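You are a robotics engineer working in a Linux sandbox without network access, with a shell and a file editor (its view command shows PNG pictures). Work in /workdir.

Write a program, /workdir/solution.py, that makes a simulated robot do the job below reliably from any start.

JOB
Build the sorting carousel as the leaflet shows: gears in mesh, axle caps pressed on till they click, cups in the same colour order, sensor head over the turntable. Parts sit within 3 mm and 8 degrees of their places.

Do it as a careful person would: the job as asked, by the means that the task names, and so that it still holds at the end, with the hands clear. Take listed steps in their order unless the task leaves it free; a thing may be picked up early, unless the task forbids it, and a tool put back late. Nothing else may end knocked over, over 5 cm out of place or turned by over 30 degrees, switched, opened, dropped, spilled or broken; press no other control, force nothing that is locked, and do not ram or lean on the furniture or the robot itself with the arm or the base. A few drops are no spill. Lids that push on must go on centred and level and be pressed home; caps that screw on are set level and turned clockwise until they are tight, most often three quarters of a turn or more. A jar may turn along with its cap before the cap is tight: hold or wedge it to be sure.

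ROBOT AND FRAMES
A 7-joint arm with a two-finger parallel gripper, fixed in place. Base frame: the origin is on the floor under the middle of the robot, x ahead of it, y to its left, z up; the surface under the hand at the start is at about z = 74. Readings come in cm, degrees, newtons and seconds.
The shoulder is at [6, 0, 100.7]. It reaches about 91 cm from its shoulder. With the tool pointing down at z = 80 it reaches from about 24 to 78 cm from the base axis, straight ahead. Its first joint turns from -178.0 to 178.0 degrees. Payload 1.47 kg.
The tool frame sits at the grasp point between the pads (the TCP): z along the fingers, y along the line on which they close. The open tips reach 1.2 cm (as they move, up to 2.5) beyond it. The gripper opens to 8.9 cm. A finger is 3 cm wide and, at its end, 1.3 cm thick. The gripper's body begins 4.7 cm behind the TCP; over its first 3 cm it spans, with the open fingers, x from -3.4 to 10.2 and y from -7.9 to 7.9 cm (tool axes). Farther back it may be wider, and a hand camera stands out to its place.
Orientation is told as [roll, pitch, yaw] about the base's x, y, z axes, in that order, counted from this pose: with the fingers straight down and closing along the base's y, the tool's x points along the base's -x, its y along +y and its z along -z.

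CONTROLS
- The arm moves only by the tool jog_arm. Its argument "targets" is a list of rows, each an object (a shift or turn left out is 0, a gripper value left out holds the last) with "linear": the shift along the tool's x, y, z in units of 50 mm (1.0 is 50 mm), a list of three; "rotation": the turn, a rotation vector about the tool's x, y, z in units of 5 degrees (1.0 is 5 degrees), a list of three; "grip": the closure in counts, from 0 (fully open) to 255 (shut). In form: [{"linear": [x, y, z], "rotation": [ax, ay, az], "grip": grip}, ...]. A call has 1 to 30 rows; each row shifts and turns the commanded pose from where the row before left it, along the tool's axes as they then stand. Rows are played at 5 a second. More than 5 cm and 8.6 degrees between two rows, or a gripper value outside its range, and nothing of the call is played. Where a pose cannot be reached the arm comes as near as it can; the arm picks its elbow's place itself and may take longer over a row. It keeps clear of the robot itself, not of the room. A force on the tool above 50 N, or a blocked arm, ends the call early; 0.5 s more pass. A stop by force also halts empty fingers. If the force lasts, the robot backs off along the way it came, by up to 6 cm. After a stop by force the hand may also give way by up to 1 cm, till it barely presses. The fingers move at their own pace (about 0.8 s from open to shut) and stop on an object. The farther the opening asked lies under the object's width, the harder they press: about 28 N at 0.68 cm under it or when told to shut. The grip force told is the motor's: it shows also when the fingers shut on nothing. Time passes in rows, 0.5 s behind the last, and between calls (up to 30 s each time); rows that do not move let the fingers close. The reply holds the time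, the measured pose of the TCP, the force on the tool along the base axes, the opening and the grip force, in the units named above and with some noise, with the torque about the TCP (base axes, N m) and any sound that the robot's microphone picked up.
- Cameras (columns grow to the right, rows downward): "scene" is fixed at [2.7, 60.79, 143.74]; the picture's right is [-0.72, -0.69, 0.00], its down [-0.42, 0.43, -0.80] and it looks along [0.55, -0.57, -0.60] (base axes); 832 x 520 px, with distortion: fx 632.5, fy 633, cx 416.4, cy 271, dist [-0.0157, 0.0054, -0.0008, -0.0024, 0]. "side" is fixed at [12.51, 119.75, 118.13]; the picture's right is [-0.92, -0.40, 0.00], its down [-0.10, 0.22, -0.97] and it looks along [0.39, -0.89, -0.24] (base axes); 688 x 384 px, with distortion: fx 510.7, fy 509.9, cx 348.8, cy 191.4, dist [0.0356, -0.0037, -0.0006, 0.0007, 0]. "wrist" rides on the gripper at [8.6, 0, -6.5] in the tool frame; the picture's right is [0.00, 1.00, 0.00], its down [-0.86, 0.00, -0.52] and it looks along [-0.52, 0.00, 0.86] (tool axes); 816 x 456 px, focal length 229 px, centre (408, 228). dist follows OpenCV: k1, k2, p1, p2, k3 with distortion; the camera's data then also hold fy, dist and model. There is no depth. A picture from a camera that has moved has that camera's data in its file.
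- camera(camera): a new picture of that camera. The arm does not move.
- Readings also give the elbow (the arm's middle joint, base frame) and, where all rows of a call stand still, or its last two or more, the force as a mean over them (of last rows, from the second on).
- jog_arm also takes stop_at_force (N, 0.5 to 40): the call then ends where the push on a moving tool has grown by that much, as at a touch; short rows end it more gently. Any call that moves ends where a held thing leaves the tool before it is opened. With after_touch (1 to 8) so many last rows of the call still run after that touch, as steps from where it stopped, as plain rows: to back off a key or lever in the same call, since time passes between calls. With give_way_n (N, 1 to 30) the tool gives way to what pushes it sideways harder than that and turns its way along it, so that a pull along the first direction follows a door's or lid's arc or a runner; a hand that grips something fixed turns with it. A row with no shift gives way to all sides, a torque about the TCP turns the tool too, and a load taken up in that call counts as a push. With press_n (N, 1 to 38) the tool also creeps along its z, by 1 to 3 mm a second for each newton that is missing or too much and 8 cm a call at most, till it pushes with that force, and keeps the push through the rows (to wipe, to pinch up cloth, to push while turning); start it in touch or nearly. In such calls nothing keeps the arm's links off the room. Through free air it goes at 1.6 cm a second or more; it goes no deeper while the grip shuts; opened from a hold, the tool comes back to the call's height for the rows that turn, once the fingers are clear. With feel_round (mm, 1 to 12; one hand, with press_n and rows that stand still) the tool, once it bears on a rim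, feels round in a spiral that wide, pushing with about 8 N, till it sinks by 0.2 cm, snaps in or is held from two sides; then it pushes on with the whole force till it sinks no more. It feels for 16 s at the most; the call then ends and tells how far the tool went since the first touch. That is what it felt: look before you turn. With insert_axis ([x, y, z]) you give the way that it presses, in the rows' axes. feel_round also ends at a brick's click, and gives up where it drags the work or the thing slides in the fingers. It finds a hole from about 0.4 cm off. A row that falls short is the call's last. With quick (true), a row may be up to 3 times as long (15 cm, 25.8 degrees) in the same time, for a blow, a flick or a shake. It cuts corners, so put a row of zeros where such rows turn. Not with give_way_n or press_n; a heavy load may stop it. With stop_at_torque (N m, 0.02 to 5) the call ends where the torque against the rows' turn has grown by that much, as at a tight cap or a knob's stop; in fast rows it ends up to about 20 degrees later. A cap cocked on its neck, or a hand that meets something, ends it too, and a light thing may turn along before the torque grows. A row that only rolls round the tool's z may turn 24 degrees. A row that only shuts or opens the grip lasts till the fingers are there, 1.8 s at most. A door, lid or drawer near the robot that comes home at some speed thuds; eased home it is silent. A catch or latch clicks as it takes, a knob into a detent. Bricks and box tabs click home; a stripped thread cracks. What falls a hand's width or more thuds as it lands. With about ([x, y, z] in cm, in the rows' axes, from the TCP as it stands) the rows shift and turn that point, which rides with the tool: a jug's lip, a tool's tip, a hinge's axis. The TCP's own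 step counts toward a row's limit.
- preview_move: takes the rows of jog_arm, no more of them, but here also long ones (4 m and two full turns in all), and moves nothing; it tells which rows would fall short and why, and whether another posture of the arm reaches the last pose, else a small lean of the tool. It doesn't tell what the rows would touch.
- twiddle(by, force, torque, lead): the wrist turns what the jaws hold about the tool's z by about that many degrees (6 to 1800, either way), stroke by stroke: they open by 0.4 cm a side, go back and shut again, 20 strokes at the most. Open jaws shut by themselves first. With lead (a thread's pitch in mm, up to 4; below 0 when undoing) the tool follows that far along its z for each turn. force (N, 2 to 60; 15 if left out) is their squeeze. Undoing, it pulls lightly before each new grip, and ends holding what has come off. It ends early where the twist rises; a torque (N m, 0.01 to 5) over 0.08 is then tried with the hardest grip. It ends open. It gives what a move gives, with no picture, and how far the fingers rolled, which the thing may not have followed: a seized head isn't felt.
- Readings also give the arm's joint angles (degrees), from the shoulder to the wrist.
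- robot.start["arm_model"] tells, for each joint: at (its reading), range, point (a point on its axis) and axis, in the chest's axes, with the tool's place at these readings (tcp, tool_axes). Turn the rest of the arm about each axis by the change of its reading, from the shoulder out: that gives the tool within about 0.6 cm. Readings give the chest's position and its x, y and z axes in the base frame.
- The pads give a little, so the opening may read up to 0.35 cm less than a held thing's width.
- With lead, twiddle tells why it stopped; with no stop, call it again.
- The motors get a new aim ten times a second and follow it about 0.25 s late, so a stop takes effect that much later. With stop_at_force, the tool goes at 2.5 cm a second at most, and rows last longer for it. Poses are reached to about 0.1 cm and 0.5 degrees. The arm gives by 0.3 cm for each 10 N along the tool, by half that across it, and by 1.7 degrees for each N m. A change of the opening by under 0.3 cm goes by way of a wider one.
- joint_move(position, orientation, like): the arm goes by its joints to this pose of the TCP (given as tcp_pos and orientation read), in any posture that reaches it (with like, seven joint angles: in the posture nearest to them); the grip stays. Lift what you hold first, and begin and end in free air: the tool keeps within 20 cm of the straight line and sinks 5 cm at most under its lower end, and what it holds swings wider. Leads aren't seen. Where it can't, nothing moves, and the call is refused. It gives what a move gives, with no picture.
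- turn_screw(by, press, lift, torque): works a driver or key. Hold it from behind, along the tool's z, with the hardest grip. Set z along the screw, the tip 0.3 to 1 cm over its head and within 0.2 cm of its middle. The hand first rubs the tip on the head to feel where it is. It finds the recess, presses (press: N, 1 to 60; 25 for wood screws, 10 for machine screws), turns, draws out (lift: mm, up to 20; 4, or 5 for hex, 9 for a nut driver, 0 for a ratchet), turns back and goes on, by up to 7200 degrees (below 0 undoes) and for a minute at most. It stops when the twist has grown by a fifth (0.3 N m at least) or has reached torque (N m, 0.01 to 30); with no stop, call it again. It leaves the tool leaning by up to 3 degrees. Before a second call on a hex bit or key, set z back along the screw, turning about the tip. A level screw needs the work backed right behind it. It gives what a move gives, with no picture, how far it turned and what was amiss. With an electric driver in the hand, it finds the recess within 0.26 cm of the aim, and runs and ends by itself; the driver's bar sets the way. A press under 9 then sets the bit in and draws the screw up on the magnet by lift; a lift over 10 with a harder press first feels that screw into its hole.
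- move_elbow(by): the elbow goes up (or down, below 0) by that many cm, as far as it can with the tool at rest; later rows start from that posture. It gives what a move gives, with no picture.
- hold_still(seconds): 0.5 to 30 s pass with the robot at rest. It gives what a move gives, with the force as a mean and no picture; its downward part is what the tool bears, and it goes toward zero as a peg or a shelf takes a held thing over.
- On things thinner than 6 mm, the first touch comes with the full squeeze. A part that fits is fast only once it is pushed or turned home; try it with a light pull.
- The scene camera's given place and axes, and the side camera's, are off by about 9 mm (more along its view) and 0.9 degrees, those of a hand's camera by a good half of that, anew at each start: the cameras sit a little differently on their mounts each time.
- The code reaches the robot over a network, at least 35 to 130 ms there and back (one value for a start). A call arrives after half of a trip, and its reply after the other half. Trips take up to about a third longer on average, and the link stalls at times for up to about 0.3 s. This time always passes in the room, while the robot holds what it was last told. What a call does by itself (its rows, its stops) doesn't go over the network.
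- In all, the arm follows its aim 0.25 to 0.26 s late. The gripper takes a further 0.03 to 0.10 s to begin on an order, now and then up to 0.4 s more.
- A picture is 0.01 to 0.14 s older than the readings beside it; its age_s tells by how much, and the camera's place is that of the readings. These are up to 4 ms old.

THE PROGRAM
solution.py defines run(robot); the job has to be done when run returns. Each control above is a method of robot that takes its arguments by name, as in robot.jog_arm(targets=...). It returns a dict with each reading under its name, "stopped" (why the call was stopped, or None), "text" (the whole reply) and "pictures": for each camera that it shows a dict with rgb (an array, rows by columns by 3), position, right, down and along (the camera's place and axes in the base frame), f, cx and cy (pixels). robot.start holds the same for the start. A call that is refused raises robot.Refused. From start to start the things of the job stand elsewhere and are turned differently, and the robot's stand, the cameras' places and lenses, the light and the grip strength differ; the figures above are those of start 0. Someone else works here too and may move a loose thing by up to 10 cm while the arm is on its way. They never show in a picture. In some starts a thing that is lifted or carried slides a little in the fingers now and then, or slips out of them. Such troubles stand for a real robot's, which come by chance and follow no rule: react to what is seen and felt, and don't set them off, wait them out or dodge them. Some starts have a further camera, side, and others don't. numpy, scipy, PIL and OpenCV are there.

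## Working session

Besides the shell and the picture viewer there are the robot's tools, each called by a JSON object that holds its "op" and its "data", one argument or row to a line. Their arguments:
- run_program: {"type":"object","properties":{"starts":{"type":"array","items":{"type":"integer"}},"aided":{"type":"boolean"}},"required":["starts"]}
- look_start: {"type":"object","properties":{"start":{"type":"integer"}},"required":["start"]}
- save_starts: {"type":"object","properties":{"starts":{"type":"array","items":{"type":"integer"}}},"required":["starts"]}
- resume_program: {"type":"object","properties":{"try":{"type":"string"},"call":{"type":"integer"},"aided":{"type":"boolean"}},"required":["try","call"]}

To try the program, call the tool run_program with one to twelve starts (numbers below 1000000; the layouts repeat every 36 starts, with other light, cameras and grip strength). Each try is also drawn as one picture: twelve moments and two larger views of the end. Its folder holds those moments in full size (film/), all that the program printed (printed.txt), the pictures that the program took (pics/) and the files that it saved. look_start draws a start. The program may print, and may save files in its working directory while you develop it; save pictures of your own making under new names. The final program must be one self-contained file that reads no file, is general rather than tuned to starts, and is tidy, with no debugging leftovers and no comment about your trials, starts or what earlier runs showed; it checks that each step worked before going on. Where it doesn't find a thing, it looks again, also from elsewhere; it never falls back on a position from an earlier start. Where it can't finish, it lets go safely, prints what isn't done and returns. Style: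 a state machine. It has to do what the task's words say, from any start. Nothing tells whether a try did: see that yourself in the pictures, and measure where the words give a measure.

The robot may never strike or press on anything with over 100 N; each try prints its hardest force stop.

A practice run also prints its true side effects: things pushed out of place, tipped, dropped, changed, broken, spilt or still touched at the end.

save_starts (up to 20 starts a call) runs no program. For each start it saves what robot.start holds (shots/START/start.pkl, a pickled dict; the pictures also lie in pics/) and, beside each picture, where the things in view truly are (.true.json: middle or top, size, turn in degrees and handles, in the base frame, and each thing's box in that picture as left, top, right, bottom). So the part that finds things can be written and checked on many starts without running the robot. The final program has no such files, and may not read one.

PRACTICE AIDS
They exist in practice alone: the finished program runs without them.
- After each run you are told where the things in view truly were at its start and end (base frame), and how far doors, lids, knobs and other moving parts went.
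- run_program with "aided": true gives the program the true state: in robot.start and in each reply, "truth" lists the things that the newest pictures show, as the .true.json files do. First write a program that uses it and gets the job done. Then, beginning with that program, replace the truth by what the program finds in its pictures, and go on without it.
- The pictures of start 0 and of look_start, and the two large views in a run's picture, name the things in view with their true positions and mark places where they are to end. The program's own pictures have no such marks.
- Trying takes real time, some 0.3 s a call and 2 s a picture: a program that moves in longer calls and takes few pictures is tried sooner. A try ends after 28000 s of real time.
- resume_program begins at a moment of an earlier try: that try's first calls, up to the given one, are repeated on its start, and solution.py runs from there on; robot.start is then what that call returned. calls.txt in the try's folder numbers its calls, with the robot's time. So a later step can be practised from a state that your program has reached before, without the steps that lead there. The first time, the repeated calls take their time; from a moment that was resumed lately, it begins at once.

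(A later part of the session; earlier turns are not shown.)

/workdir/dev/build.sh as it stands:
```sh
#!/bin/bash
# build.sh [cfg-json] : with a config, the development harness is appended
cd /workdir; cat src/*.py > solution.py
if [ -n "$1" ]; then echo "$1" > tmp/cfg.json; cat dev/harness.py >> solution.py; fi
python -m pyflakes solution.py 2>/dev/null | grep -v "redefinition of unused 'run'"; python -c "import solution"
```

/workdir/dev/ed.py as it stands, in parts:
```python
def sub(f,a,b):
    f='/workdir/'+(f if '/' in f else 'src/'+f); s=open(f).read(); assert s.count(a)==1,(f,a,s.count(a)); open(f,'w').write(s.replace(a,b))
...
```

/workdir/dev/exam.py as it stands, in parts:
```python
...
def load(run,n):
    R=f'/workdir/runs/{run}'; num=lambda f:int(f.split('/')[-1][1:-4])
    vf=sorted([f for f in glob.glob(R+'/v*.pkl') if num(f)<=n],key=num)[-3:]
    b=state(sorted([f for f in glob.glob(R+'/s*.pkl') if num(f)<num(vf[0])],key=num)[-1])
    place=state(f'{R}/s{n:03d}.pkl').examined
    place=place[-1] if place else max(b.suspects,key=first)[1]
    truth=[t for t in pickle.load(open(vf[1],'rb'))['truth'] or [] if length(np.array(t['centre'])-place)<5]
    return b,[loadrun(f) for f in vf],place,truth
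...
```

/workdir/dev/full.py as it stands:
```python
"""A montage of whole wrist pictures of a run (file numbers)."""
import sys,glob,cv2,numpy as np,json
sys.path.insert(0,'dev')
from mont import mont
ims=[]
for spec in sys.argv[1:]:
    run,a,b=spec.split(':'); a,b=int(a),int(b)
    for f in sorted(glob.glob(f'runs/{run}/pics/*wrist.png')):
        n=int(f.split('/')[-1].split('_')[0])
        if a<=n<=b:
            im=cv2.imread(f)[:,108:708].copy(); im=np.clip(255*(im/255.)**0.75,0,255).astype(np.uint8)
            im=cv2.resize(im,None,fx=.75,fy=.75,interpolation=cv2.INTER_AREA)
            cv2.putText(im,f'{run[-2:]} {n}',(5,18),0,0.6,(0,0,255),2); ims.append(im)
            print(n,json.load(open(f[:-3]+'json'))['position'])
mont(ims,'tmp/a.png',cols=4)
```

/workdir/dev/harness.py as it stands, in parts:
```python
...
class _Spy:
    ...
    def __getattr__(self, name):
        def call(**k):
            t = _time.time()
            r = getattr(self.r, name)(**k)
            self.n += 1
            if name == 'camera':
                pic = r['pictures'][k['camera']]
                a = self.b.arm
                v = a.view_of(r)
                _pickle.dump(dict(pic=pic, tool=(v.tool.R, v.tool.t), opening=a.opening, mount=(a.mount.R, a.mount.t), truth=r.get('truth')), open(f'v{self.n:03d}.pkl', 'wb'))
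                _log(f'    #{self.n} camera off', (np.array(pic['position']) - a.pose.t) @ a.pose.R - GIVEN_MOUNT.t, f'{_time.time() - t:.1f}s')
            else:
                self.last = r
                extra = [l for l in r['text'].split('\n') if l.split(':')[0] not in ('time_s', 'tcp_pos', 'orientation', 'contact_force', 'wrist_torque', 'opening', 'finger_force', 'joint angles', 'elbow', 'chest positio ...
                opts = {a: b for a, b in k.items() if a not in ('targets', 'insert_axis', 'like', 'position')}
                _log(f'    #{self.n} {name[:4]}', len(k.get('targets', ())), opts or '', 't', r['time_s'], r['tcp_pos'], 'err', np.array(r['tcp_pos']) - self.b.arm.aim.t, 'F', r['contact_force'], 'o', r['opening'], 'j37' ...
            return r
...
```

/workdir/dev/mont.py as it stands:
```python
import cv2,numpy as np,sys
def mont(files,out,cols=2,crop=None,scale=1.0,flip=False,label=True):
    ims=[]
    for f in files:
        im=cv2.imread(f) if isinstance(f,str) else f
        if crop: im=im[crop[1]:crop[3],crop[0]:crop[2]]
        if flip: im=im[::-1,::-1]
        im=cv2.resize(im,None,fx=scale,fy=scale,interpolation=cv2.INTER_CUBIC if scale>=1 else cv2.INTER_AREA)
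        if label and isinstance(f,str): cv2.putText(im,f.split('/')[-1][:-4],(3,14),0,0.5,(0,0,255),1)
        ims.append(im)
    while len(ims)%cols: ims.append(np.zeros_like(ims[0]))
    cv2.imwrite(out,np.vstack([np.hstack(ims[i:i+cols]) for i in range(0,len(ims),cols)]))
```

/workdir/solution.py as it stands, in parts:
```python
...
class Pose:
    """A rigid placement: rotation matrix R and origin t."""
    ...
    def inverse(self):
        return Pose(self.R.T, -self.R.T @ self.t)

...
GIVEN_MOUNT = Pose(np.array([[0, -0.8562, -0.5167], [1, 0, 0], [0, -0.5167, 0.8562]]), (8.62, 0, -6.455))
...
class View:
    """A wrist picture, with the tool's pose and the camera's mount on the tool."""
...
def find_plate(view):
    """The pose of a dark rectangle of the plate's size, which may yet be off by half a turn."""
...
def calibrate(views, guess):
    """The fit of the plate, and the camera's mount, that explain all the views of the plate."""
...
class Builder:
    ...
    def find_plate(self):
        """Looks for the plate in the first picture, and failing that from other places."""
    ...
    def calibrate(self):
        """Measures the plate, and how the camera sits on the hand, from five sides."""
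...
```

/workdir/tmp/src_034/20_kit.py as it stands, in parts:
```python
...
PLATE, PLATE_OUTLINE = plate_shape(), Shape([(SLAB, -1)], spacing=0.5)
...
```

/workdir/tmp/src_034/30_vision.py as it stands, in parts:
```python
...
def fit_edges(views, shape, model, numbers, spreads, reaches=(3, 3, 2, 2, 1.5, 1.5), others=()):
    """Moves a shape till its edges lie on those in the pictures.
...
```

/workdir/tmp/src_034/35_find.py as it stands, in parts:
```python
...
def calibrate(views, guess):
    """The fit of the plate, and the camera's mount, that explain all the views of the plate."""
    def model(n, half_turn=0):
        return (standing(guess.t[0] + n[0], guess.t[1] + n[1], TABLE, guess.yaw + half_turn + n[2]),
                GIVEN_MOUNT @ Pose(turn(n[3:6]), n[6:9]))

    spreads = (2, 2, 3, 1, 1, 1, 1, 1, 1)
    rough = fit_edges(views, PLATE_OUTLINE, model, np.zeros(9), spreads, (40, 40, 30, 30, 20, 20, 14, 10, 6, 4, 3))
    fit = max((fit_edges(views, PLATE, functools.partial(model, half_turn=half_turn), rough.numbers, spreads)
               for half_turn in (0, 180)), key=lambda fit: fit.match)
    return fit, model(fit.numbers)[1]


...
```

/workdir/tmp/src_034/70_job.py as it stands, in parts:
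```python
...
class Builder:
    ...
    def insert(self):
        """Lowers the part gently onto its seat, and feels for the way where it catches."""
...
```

View /workdir/tmp/a.png

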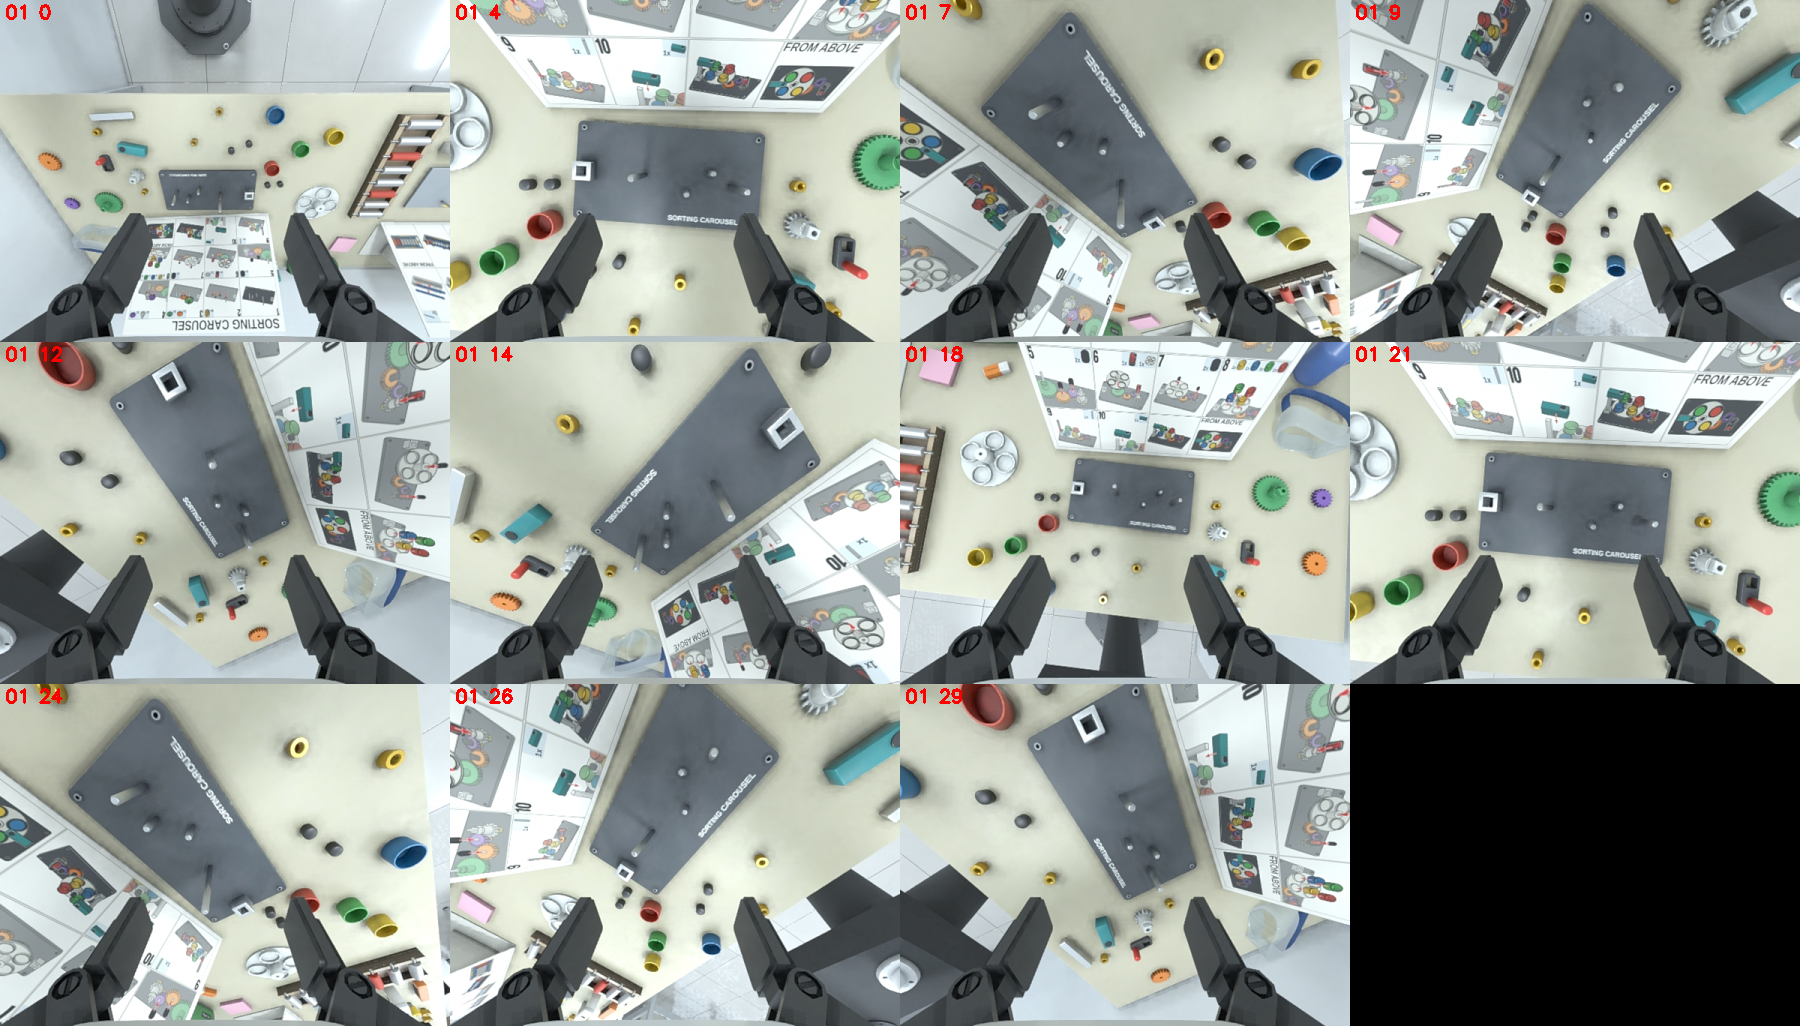

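```bash
cd /workdir; cat > dev/recal.py <<'E'
"""Offline: the first calibration of runs, from their saved pictures."""
import sys,glob,json,cv2,numpy as np,importlib.util
from multiprocessing import Pool
spec=importlib.util.spec_from_file_location('S',sys.argv[1]); S=importlib.util.module_from_spec(spec); spec.loader.exec_module(S)
np.set_printoptions(suppress=True,precision=2,linewidth=200)
def view(f):
    j=json.load(open(f[:-3]+'json')); j['rgb']=cv2.imread(f)[...,::-1]
    R=np.c_[j['right'],j['down'],j['along']]; u,_,v=np.linalg.svd(R)
    cam=S.Pose(u@v,j['position'])
    return S.View(j,cam@S.GIVEN_MOUNT.inverse(),8.85,S.GIVEN_MOUNT)
def one(run):
    cv2.setNumThreads(1)
    fs=sorted(glob.glob(f'runs/{run}/pics/*wrist.png'))
    guess=S.find_plate(view(fs[0]))
    if not guess: return f'{run} no guess'
    fit,m=S.calibrate([view(f) for f in fs[1:6]],guess)
    return f'{run} guess {guess.t[:2]} {guess.yaw:.0f} match {fit.match:.2f} at {fit.pose.t[:2]} {fit.pose.yaw:.1f} {fit.numbers}'
if __name__=='__main__':
    with Pool(6) as p:
        for l in p.map(one,sys.argv[2:]): print(l)
E
nproc; time OMP_NUM_THREADS=1 OPENBLAS_NUM_THREADS=1 python dev/recal.py solution.py $(cd runs; ls -d 035_* 036_*)
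```

```text
2
035_start64 guess [65.5 -4. ] 87 match 0.90 at [65.99 -5.25] -90.0 [ 0.49 -1.25  2.95  0.05 -0.71 -0.09 -0.82  0.41  0.57]
035_start66 guess [61.5  5.5] 90 match 0.95 at [61.04  4.6 ] -90.1 [-0.46 -0.9  -0.11  0.08 -0.61 -0.01 -0.24 -0.01 -0.8 ]
035_start67 no guess
035_start68 guess [65.5 -0.5] 87 match 0.90 at [65.99 -0.44] -90.0 [ 0.49  0.06  2.96 -0.56 -0.1  -0.03 -0.04 -0.28  0.25]
035_start69 guess [62.  -9.5] 93 match 0.96 at [ 61.09 -10.31] -90.0 [-0.91 -0.81 -2.96  0.14 -0.33  0.05 -0.51 -0.5  -0.15]
035_start70 no guess
035_start71 guess [65.5  0. ] 90 match 0.91 at [66.08 -0.4 ] -90.2 [ 0.58 -0.4  -0.21 -0.27 -0.48  0.36 -0.15 -0.22 -1.04]
035_start95 guess [ 59.5 -10. ] 90 match 0.97 at [ 60.97 -10.29] -90.0 [ 1.47 -0.29 -0.01 -0.28 -0.32  0.24 -0.04  0.51  0.42]
035_start96 guess [70.5  5.5] 90 match 0.91 at [71.04  4.53] -90.2 [ 0.54 -0.97 -0.17 -0.05 -0.59  0.21 -0.59  0.05  0.11]
035_start97 guess [40.5 39. ] 135 match 0.88 at [39.79 39.32] -45.0 [-0.71  0.32 -0.01 -0.11  0.18 -0.14  0.29 -0.64  0.6 ]
035_start98 guess [65.5  5. ] 93 match 0.94 at [66.05  4.63] -89.9 [ 0.55 -0.37 -2.9  -0.32 -0.23 -0.13 -0.19  0.15  0.56]
035_start99 guess [61.  9.] 93 match 0.87 at [60.96  9.57] -90.1 [-0.04  0.57 -3.08  0.19  0.51  0.6  -0.02 -0.02  0.15]
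036_start100 guess [66.5 -5.5] 87 match 0.92 at [66.   -5.33] -90.0 [-0.5   0.17  3.04 -0.04  0.03  0.03  0.01 -0.58  0.05]
036_start101 guess [61.  4.] 93 match 0.37 at [61.28  4.55] -87.9 [ 0.28  0.55 -0.86  1.85  0.69 -0.65  0.12  0.8  -0.12]
036_start102 guess [61.5  5. ] 87 match 0.92 at [60.89  4.67] -90.0 [-0.61 -0.33  3.    0.67 -0.44 -0.21  0.15 -0.07  0.22]
036_start103 no guess
036_start104 guess [64.5  0. ] 90 match 0.88 at [65.95 -0.45] -90.0 [ 1.45 -0.45  0.03 -0.25 -0.11 -0.27 -0.22  0.25 -0.15]
036_start105 guess [ 61.5 -10. ] 93 match 0.94 at [ 61.08 -10.4 ] -90.1 [-0.42 -0.4  -3.05  0.31  0.31  0.29 -0.5  -0.12  0.56]
036_start106 guess [66.5  4.5] 93 match 0.88 at [66.    4.53] -90.3 [-0.5   0.03 -3.3   0.19 -0.2   0.66  0.04 -0.55  0.23]
036_start107 guess [66. -1.] 87 match 0.94 at [65.98 -0.4 ] -90.0 [-0.02  0.6   2.99  0.34  0.13 -0.28  0.3   0.44  0.68]
036_start109 guess [ 66. -10.] 93 match 0.89 at [ 66.1  -10.27] -89.9 [ 0.1  -0.27 -2.91  0.07 -0.11 -0.45 -0.25  0.1   0.38]
036_start110 guess [60.5 -5.5] 90 match 0.93 at [60.89 -5.34] -89.9 [ 0.39  0.16  0.08 -0.27  0.8   0.05 -0.34 -0.14 -1.12]
036_start111 guess [ 61.5 -10.5] 93 match 0.94 at [ 61.01 -10.38] -89.9 [-0.49  0.12 -2.93  0.15 -0.03  0.39  0.37 -0.22 -0.06]
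036_start112 guess [66.  4.] 87 match 0.94 at [66.07  4.65] -90.2 [ 0.07  0.65  2.77 -0.05  0.49 -0.15 -0.08 -0.04 -0.46]
real	0m16.840s
user	0m30.655s
sys	0m1.140s
```

```bash
cd /workdir; python - <<'E'
import sys; sys.path.insert(0,'dev')
from ed import sub
sub('src/35_find.py','''    spreads = (2, 2, 3, 1, 1, 1, 1, 1, 1)
    rough = fit_edges(views, PLATE_OUTLINE, model, np.zeros(9), spreads, (40, 40, 30, 30, 20, 20, 14, 10, 6, 4, 3))
''','''    spreads, reaches = (2, 2, 3, 1, 1, 1, 1, 1, 1), (40, 40, 30, 30, 20, 20, 14, 10, 6, 4, 3)
    rough = max((fit_edges(views, PLATE_OUTLINE, model, yaw * np.eye(9)[2], spreads, reaches) for yaw in (0, -3, 3)),
                key=lambda fit: fit.match)
''')
E
cat src/*.py > tmp/cand.py; OMP_NUM_THREADS=1 OPENBLAS_NUM_THREADS=1 python dev/recal.py tmp/cand.py $(cd runs; ls -d 035_* 036_*) | cut -c1-130
python - <<'E'
import pickle,glob
d=pickle.load(open(sorted(glob.glob('/workdir/shots/*/start.pkl'))[0],'rb'))
for j in d['arm_model']['joints'] if 'joints' in d['arm_model'] else d['arm_model'].items(): print(j)
E
dev/build.sh '{"only": {"64": ["mast"], "69": ["mast"], "100": ["mast"], "105": ["mast"]}}'
```

```text
035_start64 guess [65.5 -4. ] 87 match 0.90 at [65.99 -5.25] -90.0 [ 0.49 -1.25  2.95  0.05 -0.71 -0.09 -0.82  0.41  0.57]
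035_start66 guess [61.5  5.5] 90 match 0.95 at [61.04  4.6 ] -90.1 [-0.46 -0.9  -0.11  0.08 -0.61 -0.01 -0.24 -0.01 -0.8 ]
035_start67 no guess
035_start68 guess [65.5 -0.5] 87 match 0.90 at [65.99 -0.44] -90.0 [ 0.49  0.06  2.96 -0.56 -0.1  -0.03 -0.04 -0.28  0.25]
035_start69 guess [62.  -9.5] 93 match 0.96 at [ 61.09 -10.31] -90.0 [-0.91 -0.81 -2.96  0.14 -0.33  0.05 -0.51 -0.5  -0.15]
035_start70 no guess
035_start71 guess [65.5  0. ] 90 match 0.91 at [66.08 -0.4 ] -90.2 [ 0.58 -0.4  -0.21 -0.27 -0.48  0.36 -0.15 -0.22 -1.04]
035_start95 guess [ 59.5 -10. ] 90 match 0.97 at [ 60.97 -10.29] -90.0 [ 1.47 -0.29 -0.01 -0.28 -0.32  0.24 -0.04  0.51  0.42]
035_start96 guess [70.5  5.5] 90 match 0.91 at [71.04  4.53] -90.2 [ 0.54 -0.97 -0.17 -0.05 -0.59  0.21 -0.59  0.05  0.11]
035_start97 guess [40.5 39. ] 135 match 0.88 at [39.79 39.32] -45.0 [-0.71  0.32 -0.01 -0.11  0.18 -0.14  0.29 -0.64  0.6 ]
035_start98 guess [65.5  5. ] 93 match 0.94 at [66.05  4.63] -89.9 [ 0.55 -0.37 -2.9  -0.32 -0.23 -0.13 -0.19  0.15  0.56]
035_start99 guess [61.  9.] 93 match 0.87 at [60.96  9.57] -90.1 [-0.04  0.57 -3.08  0.18  0.51  0.6  -0.02 -0.02  0.15]
036_start100 guess [66.5 -5.5] 87 match 0.92 at [66.   -5.33] -90.0 [-0.5   0.17  3.04 -0.04  0.03  0.03  0.01 -0.58  0.05]
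036_start101 guess [61.  4.] 93 match 0.91 at [61.05  4.61] -89.9 [ 0.05  0.61 -2.9  -0.14  0.06  0.02  0.43 -0.33 -0.13]
036_start102 guess [61.5  5. ] 87 match 0.92 at [60.89  4.67] -90.0 [-0.61 -0.33  3.    0.67 -0.44 -0.21  0.15 -0.07  0.22]
036_start103 no guess
036_start104 guess [64.5  0. ] 90 match 0.88 at [65.95 -0.45] -90.0 [ 1.45 -0.45  0.03 -0.25 -0.11 -0.27 -0.22  0.25 -0.15]
036_start105 guess [ 61.5 -10. ] 93 match 0.94 at [ 61.08 -10.4 ] -90.1 [-0.42 -0.4  -3.05  0.31  0.31  0.29 -0.5  -0.12  0.56]
036_start106 guess [66.5  4.5] 93 match 0.88 at [66.    4.53] -90.3 [-0.5   0.03 -3.3   0.19 -0.2   0.66  0.04 -0.55  0.23]
036_start107 guess [66. -1.] 87 match 0.94 at [65.98 -0.4 ] -90.0 [-0.02  0.6   2.99  0.34  0.13 -0.28  0.3   0.44  0.68]
036_start109 guess [ 66. -10.] 93 match 0.89 at [ 66.1  -10.27] -89.9 [ 0.1  -0.27 -2.91  0.07 -0.11 -0.45 -0.25  0.1   0.38]
036_start110 guess [60.5 -5.5] 90 match 0.93 at [60.89 -5.34] -89.9 [ 0.39  0.16  0.08 -0.27  0.8   0.05 -0.34 -0.14 -1.12]
036_start111 guess [ 61.5 -10.5] 93 match 0.94 at [ 61.01 -10.38] -89.9 [-0.49  0.12 -2.93  0.15 -0.03  0.39  0.37 -0.22 -0.06]
036_start112 guess [66.  4.] 87 match 0.94 at [66.07  4.65] -90.2 [ 0.07  0.65  2.77 -0.05  0.49 -0.15 -0.08 -0.04 -0.46]
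('at', [87.12, -36.07, -68.19, 112.57, -33.43, 83.8, -152.4])
('range', [[-175.0, 175.0], [-116.0, 118.0], [-175.0, 175.0], [-3.0, 181.0], [-175.0, 175.0], [-95.0, 178.0], [-175.0, 175.0]])
('point', [[6.0, 0.0, 0.0], [6.0, 0.0, 0.0], [5.13, -17.23, 23.68], [10.08, -15.9, 24.83], [42.86, -3.62, 27.56], [42.86, -3.62, 27.56], [49.6, -0.11, 17.86]])
('axis', [[0.0, 0.0, 1.0], [-0.9987, 0.0503, 0.0], [-0.0296, -0.5881, 0.8083], [-0.3334, 0.7682, 0.5466], [0.8815, 0.4596, -0.1082], [-0.4624, 0.8867, -0.0013], [0.0004, -0.0013, -1.0]])
('slides', [False, False, False, False, False, False, False])
('tcp', [49.61, -0.13, 2.88])
('tool_axes', [[-1.0, 0.0011, -0.0004], [0.0011, 1.0, -0.0013], [0.0004, -0.0013, -1.0]])
```

{"op": "run_program", "data": {
  "starts": [64,69,105]
}}

```text
start 64: the program ran to its end; ended at 85 s after 40 calls; force stops 0; side effects: none; picture: runs/037_start64/film.png
truly, at the start (base frame, cm): large gear middle [69.7, -28.6, 75.9], turned -74.0 degrees; medium gear middle [58.1, -43.9, 74.5], turned -101.0 degrees; small gear middle [66.3, -40.4, 74.5], turned 78.0 degrees; pinion middle [69.2, -50.5, 75.9], turned 150.0 degrees; brass bush middle [48.8, -23.1, 74.7], turned -49.0 degrees; brass bush middle [44.8, -17.2, 74.7], turned -118.0 degrees; brass bush middle [47.6, -9.1, 74.7], turned 21.0 degrees; brass bush middle [41.5, -24.3, 74.7], turned -119.0 degrees; turntable middle [74.7, 29.3, 75.5], turned 46.0 degrees; red sorting cup middle [59.5, 27.6, 75.2], turned -80.0 degrees; green sorting cup middle [57.9, 19.8, 75.2], turned -127.0 degrees; blue sorting cup middle [49.2, 11.3, 75.2], turned -48.0 degrees; yellow sorting cup middle [44.5, 2.6, 75.2], turned 60.0 degrees; crank handle middle [58.7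, -24.9, 75.8], turned -157.0 degrees; square mast middle [49.8, -31.0, 74.7], turned 20.0 degrees; sensor head middle [57.7, -34.4, 75.2], turned -72.0 degrees
truly, at the end (base frame, cm): large gear middle [69.7, -28.6, 75.9], turned -74.0 degrees; medium gear middle [58.1, -43.9, 74.5], turned -101.0 degrees; small gear middle [66.3, -40.4, 74.5], turned 78.0 degrees; pinion middle [69.2, -50.5, 75.9], turned 150.0 degrees; brass bush middle [48.8, -23.1, 74.7], turned -49.0 degrees; brass bush middle [44.8, -17.2, 74.7], turned -118.0 degrees; brass bush middle [47.6, -9.1, 74.7], turned 21.0 degrees; brass bush middle [41.5, -24.3, 74.7], turned -119.0 degrees; turntable middle [74.7, 29.3, 75.5], turned 46.0 degrees; red sorting cup middle [59.5, 27.6, 75.2], turned -80.0 degrees; green sorting cup middle [57.9, 19.8, 75.2], turned -127.0 degrees; blue sorting cup middle [49.2, 11.3, 75.2], turned -48.0 degrees; yellow sorting cup middle [44.5, 2.6, 75.2], turned 60.0 degrees; crank handle middle [58.7, -24.9, 75.8], turned -157.0 degrees; square mast middle [66.0, 6.8, 80.1], turned 0.0 degrees; sensor head middle [57.7, -34.4, 75.2], turned -72.0 degrees
The carousel is built.
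real 65 calls 39

start 69: the program ran to its end; ended at 146 s after 60 calls; force stops 0; side effects: none; picture: runs/037_start69/film.png
truly, at the start (base frame, cm): large gear middle [56.5, -37.3, 75.9], turned -1.0 degrees; medium gear middle [68.8, -43.0, 74.5], turned 8.0 degrees; small gear middle [56.8, -54.3, 74.5], turned 124.0 degrees; pinion middle [50.1, -28.0, 75.9], turned 178.0 degrees; brass bush middle [49.5, 3.5, 74.7], turned 87.0 degrees; brass bush middle [47.4, -14.3, 74.7], turned -68.0 degrees; brass bush middle [74.9, -7.6, 74.7], turned 69.0 degrees; brass bush middle [47.4, -18.3, 74.7], turned 71.0 degrees; turntable middle [63.3, 21.1, 75.5], turned 158.0 degrees; red sorting cup middle [39.9, 7.2, 75.2], turned -103.0 degrees; green sorting cup middle [38.1, -13.1, 75.2], turned -105.0 degrees; blue sorting cup middle [46.2, 25.1, 75.2], turned 17.0 degrees; yellow sorting cup middle [41.6, 17.1, 75.2], turned 38.0 degrees; crank handle middle [42.3, -23.0, 75.8], turned 69.0 degrees; square mast middle [41.2, -33.0, 74.7], turned 36.0 degrees; sensor head middle [47.0, -47.8, 75.2], turned -84.0 degrees
truly, at the end (base frame, cm): large gear middle [56.5, -37.3, 75.9], turned -1.0 degrees; medium gear middle [68.8, -43.0, 74.5], turned 8.0 degrees; small gear middle [56.8, -54.3, 74.5], turned 124.0 degrees; pinion middle [50.1, -28.0, 75.9], turned 178.0 degrees; brass bush middle [49.5, 3.5, 74.7], turned 87.0 degrees; brass bush middle [47.4, -14.3, 74.7], turned -68.0 degrees; brass bush middle [74.9, -7.6, 74.7], turned 69.0 degrees; brass bush middle [47.4, -18.3, 74.7], turned 71.0 degrees; turntable middle [63.3, 21.1, 75.5], turned 158.0 degrees; red sorting cup middle [39.9, 7.2, 75.2], turned -103.0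 degrees; green sorting cup middle [38.1, -13.1, 75.2], turned -105.0 degrees; blue sorting cup middle [46.2, 25.1, 75.2], turned 17.0 degrees; yellow sorting cup middle [41.6, 17.1, 75.2], turned 38.0 degrees; crank handle middle [42.3, -23.0, 75.8], turned 69.0 degrees; square mast middle [61.0, 1.8, 80.1], turned 0.0 degrees; sensor head middle [47.0, -47.8, 75.2], turned -84.0 degrees
The carousel is built.
real 127 calls 59

start 105: the program ran to its end; ended at 144 s after 61 calls; force stops 0; side effects: none; picture: runs/037_start105/film.png
truly, at the start (base frame, cm): large gear middle [56.5, -37.3, 75.9], turned -1.0 degrees; medium gear middle [68.8, -43.0, 74.5], turned 8.0 degrees; small gear middle [56.8, -54.3, 74.5], turned 124.0 degrees; pinion middle [50.1, -28.0, 75.9], turned 178.0 degrees; brass bush middle [49.5, 3.5, 74.7], turned 87.0 degrees; brass bush middle [47.4, -14.3, 74.7], turned -68.0 degrees; brass bush middle [74.9, -7.6, 74.7], turned 69.0 degrees; brass bush middle [47.4, -18.3, 74.7], turned 71.0 degrees; turntable middle [63.3, 21.1, 75.5], turned 158.0 degrees; red sorting cup middle [39.9, 7.2, 75.2], turned -103.0 degrees; green sorting cup middle [38.1, -13.1, 75.2], turned -105.0 degrees; blue sorting cup middle [46.2, 25.1, 75.2], turned 17.0 degrees; yellow sorting cup middle [41.6, 17.1, 75.2], turned 38.0 degrees; crank handle middle [42.3, -23.0, 75.8], turned 69.0 degrees; square mast middle [41.2, -33.0, 74.7], turned 36.0 degrees; sensor head middle [47.0, -47.8, 75.2], turned -84.0 degrees
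truly, at the end (base frame, cm): large gear middle [56.5, -37.3, 75.9], turned -1.0 degrees; medium gear middle [68.8, -43.0, 74.5], turned 8.0 degrees; small gear middle [56.8, -54.3, 74.5], turned 124.0 degrees; pinion middle [50.1, -28.0, 75.9], turned 178.0 degrees; brass bush middle [49.5, 3.5, 74.7], turned 87.0 degrees; brass bush middle [47.4, -14.3, 74.7], turned -68.0 degrees; brass bush middle [74.9, -7.6, 74.7], turned 69.0 degrees; brass bush middle [47.4, -18.3, 74.7], turned 71.0 degrees; turntable middle [63.3, 21.1, 75.5], turned 158.0 degrees; red sorting cup middle [39.9, 7.2, 75.2], turned -103.0 degrees; green sorting cup middle [38.1, -13.1, 75.2], turned -105.0 degrees; blue sorting cup middle [46.2, 25.1, 75.2], turned 17.0 degrees; yellow sorting cup middle [41.6, 17.1, 75.2], turned 38.0 degrees; crank handle middle [42.3, -23.0, 75.8], turned 69.0 degrees; square mast middle [61.0, 1.8, 80.1], turned 0.0 degrees; sensor head middle [47.0, -47.8, 75.2], turned -84.0 degrees
The carousel is built.
real 117 calls 60
```

```bash
cd /workdir; for r in 037_start64 037_start69; do echo == $r; sed -n '/^survey/,$p' runs/$r/log.txt | cut -c1-250 | sed -n 2,44p; done
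```

```text
== 037_start64
next_step [mast] ->23 cpu 0.0 
inspect [mast] ->23 cpu 0.0 
choose [mast] ->23 cpu 0.0 
    #24 jog_ 16  t 55.5 [46.23, -21.25, 81.73] err [ 0.15 -0.14 -0.13] F [-1.0, -0.5, 0.4] o 2.9 j37 22.4 148.1 1.3s 
    #25 camera off [-0.03 -0.02 -0.07] 1.3s
approach [mast] ->25 cpu 1.5 [ 49.78 -31.03  74.7 ] yaw 110.7 sure 0.97 cost 6.81 lean 55 twist 36
    #26 jog_ 8  t 59.0 [48.24, -27.6, 80.8] err [-0.27  0.07  0.04] F [-0.1, 0.7, 0.6] o 2.9 j37 20.7 146.7 1.4s 
    #27 jog_ 10 {'stop_at_force': 8} t 61.6 [48.53, -27.68, 76.74] err [ 0.02 -0.01 -0.12] F [0.3, 0.0, 0.3] o 2.9 j37 19.8 152.4 1.2s 
    #28 jog_ 2  t 62.6 [48.52, -27.71, 76.9] err [ 0.01 -0.04  0.04] F [-1.0, 0.2, -0.2] o 2.9 j37 19.8 152.2 0.8s 
    #29 jog_ 1  t 63.8 [48.52, -27.71, 76.89] err [-0.   -0.01  0.01] F [-0.1, 0.2, 0.3] o 1.4 j37 19.8 152.2 0.6s mean force: [0.23, -0.22, -0.03]
pick [mast] ->29 cpu 0.1 
    #30 jog_ 25  t 69.8 [65.96, 4.66, 91.51] err [-0.01  0.1   0.  ] F [0.7, 0.3, -0.2] o 1.4 j37 51.5 86.2 3.0s 
carry [mast] ->30 cpu 0.4 cost 0.00 drop 0 twist 94
    #31 jog_ 7  t 71.9 [66.08, 4.56, 86.07] err [ 0.11  0.   -0.03] F [0.4, 0.2, -2.0] o 1.4 j37 49.7 84.6 1.3s 
    #32 jog_ 2  t 72.9 [65.94, 4.56, 86.1] err [-0.03  0.    0.  ] F [-0.2, -0.4, 0.1] o 1.4 j37 49.8 84.5 0.5s 
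    #33 jog_ 11 {'stop_at_force': 7} t 75.7 [66.0, 4.59, 83.63] err [0.05 0.03 0.18] F [-0.6, -0.6, 2.2] o 1.4 j37 48.3 83.5 1.4s 
insert [mast] ->33 cpu 0.0 gap -0.02
    #34 jog_ 1  t 76.7 [66.0, 4.58, 83.42] err [ 0.02 -0.01 -0.1 ] F [-0.2, -0.4, 0.1] o 2.1 j37 48.2 83.4 0.9s mean force: [0.12, -0.04, 0.4]
    #35 jog_ 5  t 78.3 [65.87, 4.57, 89.35] err [-0.11 -0.02 -0.06] F [0.7, 0.7, -0.2] o 2.1 j37 51.5 85.7 0.6s 
    #36 jog_ 1  t 79.8 [65.87, 4.57, 89.34] err [-0.05 -0.   -0.04] F [-0.6, 0.2, 0.7] o 8.88 j37 51.5 85.7 0.5s mean force: [0.07, 0.04, -0.03]
release [mast] ->36 cpu 0.0 
    #37 camera off [-0.05  0.01  0.08] 1.6s
check [mast] ->37 cpu 0.2 match [0.94, 0.91, 0.89] n=175 [-0.   -0.01 -0.01 -0.04 -0.14  1.33]
next_step [None] ->37 cpu 0.0 
    #38 jog_ 22  t 85.2 [53.95, -5.46, 94.15] err [-0.05 -0.04  0.15] F [0.0, 0.3, 0.0] o 8.88 j37 117.3 26.4 1.7s 
    #39 camera off [-0.   -0.09  0.02] 1.3s
finish [None] ->39 cpu 0.2 no report Key
== 037_start69
next_step [mast] ->23 cpu 0.0 
inspect [mast] ->23 cpu 0.0 
choose [mast] ->23 cpu 0.0 
    #24 jog_ 11  t 56.1 [41.62, -33.76, 81.67] err [-0.06 -0.03 -0.17] F [-0.3, 0.7, 0.1] o 2.86 j37 15.6 14.3 1.3s 
    #25 camera off [ 0.04 -0.11 -0.02] 1.6s
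approach [mast] ->25 cpu 2.9 [ 41.26 -33.15  74.7 ] yaw 126.1 sure 0.88 cost 1.34 lean 6ASIDE twist 11
    #26 jog_ 4  t 59.3 [41.33, -33.38, 80.8] err [-0.07 -0.04  0.02] F [0.6, -0.2, -0.3] o 2.86 j37 15.4 14.5 1.1s 
    #27 jog_ 10 {'stop_at_force': 8} t 61.9 [41.53, -33.32, 77.02] err [0.13 0.02 0.14] F [-0.4, -0.4, -0.6] o 2.86 j37 14.1 15.6 1.1s 
    #28 jog_ 3  t 63.0 [41.51, -33.31, 76.93] err [0.11 0.03 0.05] F [0.8, -0.2, -0.4] o 2.86 j37 14.1 15.7 0.7s 
    #29 jog_ 2  t 64.0 [41.42, -33.34, 76.82] err [ 0.02 -0.   -0.06] F [0.6, -0.2, 0.8] o 2.86 j37 14.0 15.6 0.4s 
    #30 jog_ 1  t 65.0 [41.41, -33.33, 76.81] err [ 0.01  0.01 -0.03] F [0.6, 0.3, -0.1] o 1.37 j37 14.2 15.1 0.5s mean force: [0.18, 0.11, 0.0]
pick [mast] ->30 cpu 0.0 
    #31 jog_ 14  t 69.8 [43.03, -36.6, 82.41] err [-0.06  0.12  0.07] F [0.1, -0.5, -1.1] o 1.37 j37 12.6 29.1 2.7s 
    #32 jog_ 4  t 71.2 [43.03, -36.81, 80.06] err [-0.06 -0.09 -0.08] F [-0.1, 0.8, -0.2] o 1.37 j37 12.0 29.0 1.2s 
    #33 jog_ 8 {'stop_at_force': 4} t 73.4 [43.04, -36.59, 77.1] err [-0.05  0.13  0.01] F [-0.3, -0.2, -0.3] o 1.37 j37 11.4 29.2 1.3s 
    #34 jog_ 1  t 74.3 [43.03, -36.59, 77.11] err [-0.03  0.06  0.01] F [0.2, -0.5, 0.0] o 2.14 j37 11.4 29.2 0.5s mean force: [0.04, -0.15, -0.05]
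    #35 jog_ 7  t 76.3 [43.08, -36.68, 87.45] err [ 0.02 -0.03  0.13] F [0.3, -0.3, -0.1] o 2.14 j37 11.4 28.5 0.6s 
    #36 jog_ 1  t 77.7 [43.08, -36.68, 87.45] err [ 0.01 -0.02  0.06] F [0.6, -0.7, -1.2] o 8.88 j37 11.4 28.5 0.9s mean force: [0.29, 0.14, -0.08]
put_down [mast] ->36 cpu 1.5 
search [mast] ->36 cpu 0.1 
    #37 jog_ 5  t 79.4 [42.3, -31.94, 87.08] err [ 0.11 -0.18 -0.02] F [-0.1, 0.0, 0.6] o 8.88 j37 11.3 40.1 0.7s 
    #38 camera off [-0.01 -0.09  0.02] 1.1s
scan [mast] ->38 cpu 8.3 0.81[ 42.5 -34.6  74.5] 0.73[ 43.1 -37.2  75.8] 0.66[ 64.7 -13.2  76.5]
scan [mast] ->38 cpu 0.0 0.81[ 42.5 -34.6  74.5] 0.73[ 43.1 -37.2  75.8] 0.66[ 64.7 -13.2  76.5]
    #39 jog_ 21  t 93.0 [42.32, -34.69, 87.09] err [-0.13 -0.05 -0.01] F [1.1, -0.4, -0.3] o 8.88 j37 24.0 -87.6 4.1s 
    #40 camera off [0.11 0.06 0.01] 1.3s
    #41 jog_ 19  t 97.5 [42.31, -34.71, 87.08] err [-0.14 -0.07 -0.02] F [0.2, 1.0, 0.3] o 8.88 j37 12.6 20.0 1.6s 
    #42 camera off [-0.01 -0.12  0.01] 1.1s
    #43 jog_ 19  t 102.1 [42.47, -34.62, 87.11] err [0.02 0.02 0.01] F [0.1, -0.8, 0.7] o 8.88 j37 -1.6 127.1 1.3s 
    #44 camera off [-0.07  0.03  0.01] 1.3s
examine [mast] ->44 cpu 9.9 sure 0.97 at [ 25.68 -18.08   0.7 ] askew 0 low 0.00
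inspect [mast] ->44 cpu 0.0 
choose [mast] ->44 cpu 0.0 
    #45 jog_ 27  t 117.6 [40.45, -27.51, 82.01] err [-0.05 -0.05 -0.02] F [0.5, 0.1, -0.1] o 2.81 j37 5.9 137.8 9.1s 
    #46 camera off [-0.   -0.08 -0.01] 3.2s
approach [mast] ->46 cpu 1.5 [ 42.88 -36.    74.7 ] yaw 105.6 sure 1.00 cost 2.05 lean 45 twist 32
    #47 jog_ 6  t 120.5 [41.75, -32.03, 81.02] err [-0.08  0.21  0.09] F [-1.2, -0.4, -0.1] o 2.81 j37 9.0 137.9 1.1s 
    #48 jog_ 10 {'stop_at_force': 8} t 123.1 [41.92, -32.2, 77.03] err [0.09 0.04 0.  ] F [-0.1, -1.2, -0.1] o 2.81 j37 9.2 146.2 0.9s 
    #49 jog_ 1  t 124.2 [41.94, -32.2, 77.04] err [0.06 0.   0.01] F [0.4, -0.1, 0.3] o 1.38 j37 9.2 146.3 0.6s mean force: [0.14, -0.13, 0.07]
pick [mast] ->49 cpu 0.0 
    #50 jog_ 25  t 130.0 [60.97, -0.51, 91.79] err [-0.03  0.06 -0.03] F [-0.3, -0.2, -0.3] o 1.38 j37 35.8 64.6 3.0s 
carry [mast] ->50 cpu 0.3 cost 0.60 drop 0 twist 89
    #51 jog_ 7  t 132.0 [61.01, -0.71, 86.69] err [ 0.01 -0.14  0.22] F [-0.3, -0.3, -1.2] o 1.38 j37 34.1 61.5 1.2s 
```

```bash
cd /workdir; grep -l "did not get there (None)" runs/0[23]*/printed.txt | tr '\n' ' '; echo; for f in $(grep -l "did not get there (None)" runs/0[23]*/log.txt | tail -4); do echo == $f; grep -B7 -A4 -m1 "did not get there (None)" $f | cut -c1-260; done; python dev/full.py 036_start100:395:440 | tr '\n' ' '; tail -75 runs/036_start100/calls.txt | tr '\n' ';'
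```

```text
runs/025_start18/printed.txt runs/035_start64/printed.txt runs/035_start69/printed.txt runs/036_start100/printed.txt runs/036_start105/printed.txt 
396 [70.8, 29.33, 98.16] 398 [71.15, 0.48, 98.1] 400 [70.7, -29.19, 97.97] 402 [56.43, -33.1, 97.45] 404 [75.91, -19.59, 91.76] 406 [85.36, -27.86, 98.24] 408 [74.41, -35.59, 94.04] 412 [60.29, 14.23, 94.27] 414 [74.34, 11.8, 94.19] 416 [67.22, -0.45, 94.2] 418 [48.85, -21.1, 94.25] 420 [57.59, -32.29, 94.23] 422 [44.2, -36.63, 94.29] 425 [47.49, -24.83, 92.69] 437 [65.98, 19.92, 89.0] 440 [60.04, -41.11, 88.06] 329 804.3 s camera;330 808.9 s jog_arm;331 809.0 s camera;332 813.7 s jog_arm;333 813.8 s camera;334 846.8 s jog_arm;335 853.5 s jog_arm;336 858.3 s jog_arm;337 859.5 s jog_arm;338 861.0 s jog_arm;339 867.9 s jog_arm;340 868.0 s camera;341 875.2 s jog_arm;342 875.3 s camera;343 880.4 s jog_arm;344 880.5 s camera;345 886.3 s jog_arm;346 886.4 s camera;347 892.7 s jog_arm;348 892.9 s camera;349 899.9 s jog_arm;350 900.0 s camera;351 909.6 s jog_arm;352 909.8 s camera;353 918.9 s jog_arm;354 919.1 s camera;355 928.9 s jog_arm;356 929.1 s camera;357 933.7 s jog_arm;358 933.8 s camera;359 938.4 s jog_arm;360 938.6 s camera;361 955.7 s jog_arm;362 958.9 s jog_arm;363 959.1 s camera;364 963.7 s jog_arm;365 963.9 s camera;366 968.5 s jog_arm;367 968.6 s camera;368 989.1 s jog_arm;369 989.3 s camera;370 993.9 s jog_arm;371 994.0 s camera;372 998.6 s jog_arm;373 998.7 s camera;374 1016.5 s jog_arm;375 1016.6 s camera;376 1019.7 s jog_arm;377 1022.4 s jog_arm;378 1023.5 s jog_arm;379 1024.7 s jog_arm;380 1032.0 s jog_arm;381 1033.8 s jog_arm;382 1035.9 s jog_arm;383 1038.8 s jog_arm;384 1040.2 s jog_arm;385 1042.3 s jog_arm;386 1043.8 s jog_arm;387 1043.9 s camera;388 1051.2 s jog_arm;389 1053.2 s jog_arm;390 1053.4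 s camera;391 1056.0 s jog_arm;392 1058.7 s jog_arm;393 1059.9 s jog_arm;394 1064.1 s jog_arm;395 1064.2 s camera;396 1067.0 s jog_arm;397 1069.8 s jog_arm;398 1070.9 s jog_arm;399 1072.3 s jog_arm;400 1073.8 s jog_arm;401 1074.0 s camera;402 1079.2 s jog_arm;403 1079.3 s camera;
```

```bash
cd /workdir; sed -i "s/'j37', r\['joint angles'\]\[2\], r\['joint angles'\]\[6\],/'j37', r['joint angles'][2], r['joint angles'][6], 'J', [round(j) for j in r['joint angles']],/" dev/harness.py; grep -c "'J'" dev/harness.py; dev/build.sh '{}'
```

```text
1
```

{"op": "run_program", "data": {
  "starts": [64,69]
}}

```text
start 64: the program ran to its end; ended at 929 s after 418 calls; force stops 0; side effects: none; picture: runs/038_start64/film.png
truly, at the start (base frame, cm): large gear middle [69.7, -28.6, 75.9], turned -74.0 degrees; medium gear middle [58.1, -43.9, 74.5], turned -101.0 degrees; small gear middle [66.3, -40.4, 74.5], turned 78.0 degrees; pinion middle [69.2, -50.5, 75.9], turned 150.0 degrees; brass bush middle [48.8, -23.1, 74.7], turned -49.0 degrees; brass bush middle [44.8, -17.2, 74.7], turned -118.0 degrees; brass bush middle [47.6, -9.1, 74.7], turned 21.0 degrees; brass bush middle [41.5, -24.3, 74.7], turned -119.0 degrees; turntable middle [74.7, 29.3, 75.5], turned 46.0 degrees; red sorting cup middle [59.5, 27.6, 75.2], turned -80.0 degrees; green sorting cup middle [57.9, 19.8, 75.2], turned -127.0 degrees; blue sorting cup middle [49.2, 11.3, 75.2], turned -48.0 degrees; yellow sorting cup middle [44.5, 2.6, 75.2], turned 60.0 degrees; crank handle middle [58.7, -24.9, 75.8], turned -157.0 degrees; square mast middle [49.8, -31.0, 74.7], turned 20.0 degrees; sensor head middle [57.7, -34.4, 75.2], turned -72.0 degrees
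truly, at the end (base frame, cm): large gear middle [66.0, -1.8, 78.3], turned 2.0 degrees; medium gear middle [64.0, -8.0, 76.9], turned -149.0 degrees; small gear middle [67.0, -11.4, 76.9], turned 20.0 degrees; pinion middle [65.3, -14.7, 78.3], turned 178.0 degrees; brass bush middle [66.0, -1.8, 75.7], turned -59.0 degrees; brass bush middle [67.0, -11.4, 75.7], turned -84.0 degrees; brass bush middle [64.0, -8.0, 75.7], turned 42.0 degrees; brass bush middle [65.2, -14.7, 75.7], turned -121.0 degrees; turntable middle [66.0, -1.8, 80.8], turned 92.0 degrees; red sorting cup middle [69.1, -4.8, 81.0], turned -167.0 degrees; green sorting cup middle [69.0, 1.3, 81.0], turned -104.0 degrees; blue sorting cup middle [62.8, 1.2, 81.0], turned -107.0 degrees; yellow sorting cup middle [63.1, -4.9, 81.0], turned 106.0 degrees; crank handle middle [63.9, -14.6, 81.1], turned 178.0 degrees; square mast middle [66.0, 6.6, 80.1], turned 180.0 degrees; sensor head middle [66.0, 4.3, 84.5], turned -90.0 degrees
bush for the medium gear: nothing of the right width is between the fingers
mast: the arm did not get there (None)
The carousel is built.
real 751 calls 417

start 69: the program ran to its end; ended at 981 s after 442 calls; force stops 0; side effects: none; picture: runs/038_start69/film.png
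truly, at the start (base frame, cm): large gear middle [56.5, -37.3, 75.9], turned -1.0 degrees; medium gear middle [68.8, -43.0, 74.5], turned 8.0 degrees; small gear middle [56.8, -54.3, 74.5], turned 124.0 degrees; pinion middle [50.1, -28.0, 75.9], turned 178.0 degrees; brass bush middle [49.5, 3.5, 74.7], turned 87.0 degrees; brass bush middle [47.4, -14.3, 74.7], turned -68.0 degrees; brass bush middle [74.9, -7.6, 74.7], turned 69.0 degrees; brass bush middle [47.4, -18.3, 74.7], turned 71.0 degrees; turntable middle [63.3, 21.1, 75.5], turned 158.0 degrees; red sorting cup middle [39.9, 7.2, 75.2], turned -103.0 degrees; green sorting cup middle [38.1, -13.1, 75.2], turned -105.0 degrees; blue sorting cup middle [46.2, 25.1, 75.2], turned 17.0 degrees; yellow sorting cup middle [41.6, 17.1, 75.2], turned 38.0 degrees; crank handle middle [42.3, -23.0, 75.8], turned 69.0 degrees; square mast middle [41.2, -33.0, 74.7], turned 36.0 degrees; sensor head middle [47.0, -47.8, 75.2], turned -84.0 degrees
truly, at the end (base frame, cm): large gear middle [61.0, -6.8, 78.3], turned 89.0 degrees; medium gear middle [59.0, -13.0, 76.9], turned 124.0 degrees; small gear middle [62.0, -16.4, 76.9], turned 85.0 degrees; pinion middle [60.2, -19.7, 78.3], turned -2.0 degrees; brass bush middle [61.0, -6.8, 75.7], turned 24.0 degrees; brass bush middle [62.0, -16.4, 75.7], turned -86.0 degrees; brass bush middle [60.2, -19.7, 75.7], turned 39.0 degrees; brass bush middle [59.0, -13.0, 75.7], turned 106.0 degrees; turntable middle [61.0, -6.8, 80.8], turned 179.0 degrees; red sorting cup middle [64.0, -9.9, 81.0], turned 156.0 degrees; green sorting cup middle [64.2, -3.9, 81.0], turned 165.0 degrees; blue sorting cup middle [58.0, -3.7, 81.0], turned -60.0 degrees; yellow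 sorting cup middle [57.9, -9.7, 81.0], turned 52.0 degrees; crank handle middle [58.8, -19.7, 81.1], turned 178.0 degrees; square mast middle [61.0, 1.6, 80.1], turned 180.0 degrees; sensor head middle [61.0, -0.7, 84.5], turned -90.0 degrees
mast: the arm did not get there (None)
mast: the part is not clear to see
The carousel is built.
real 802 calls 441
```

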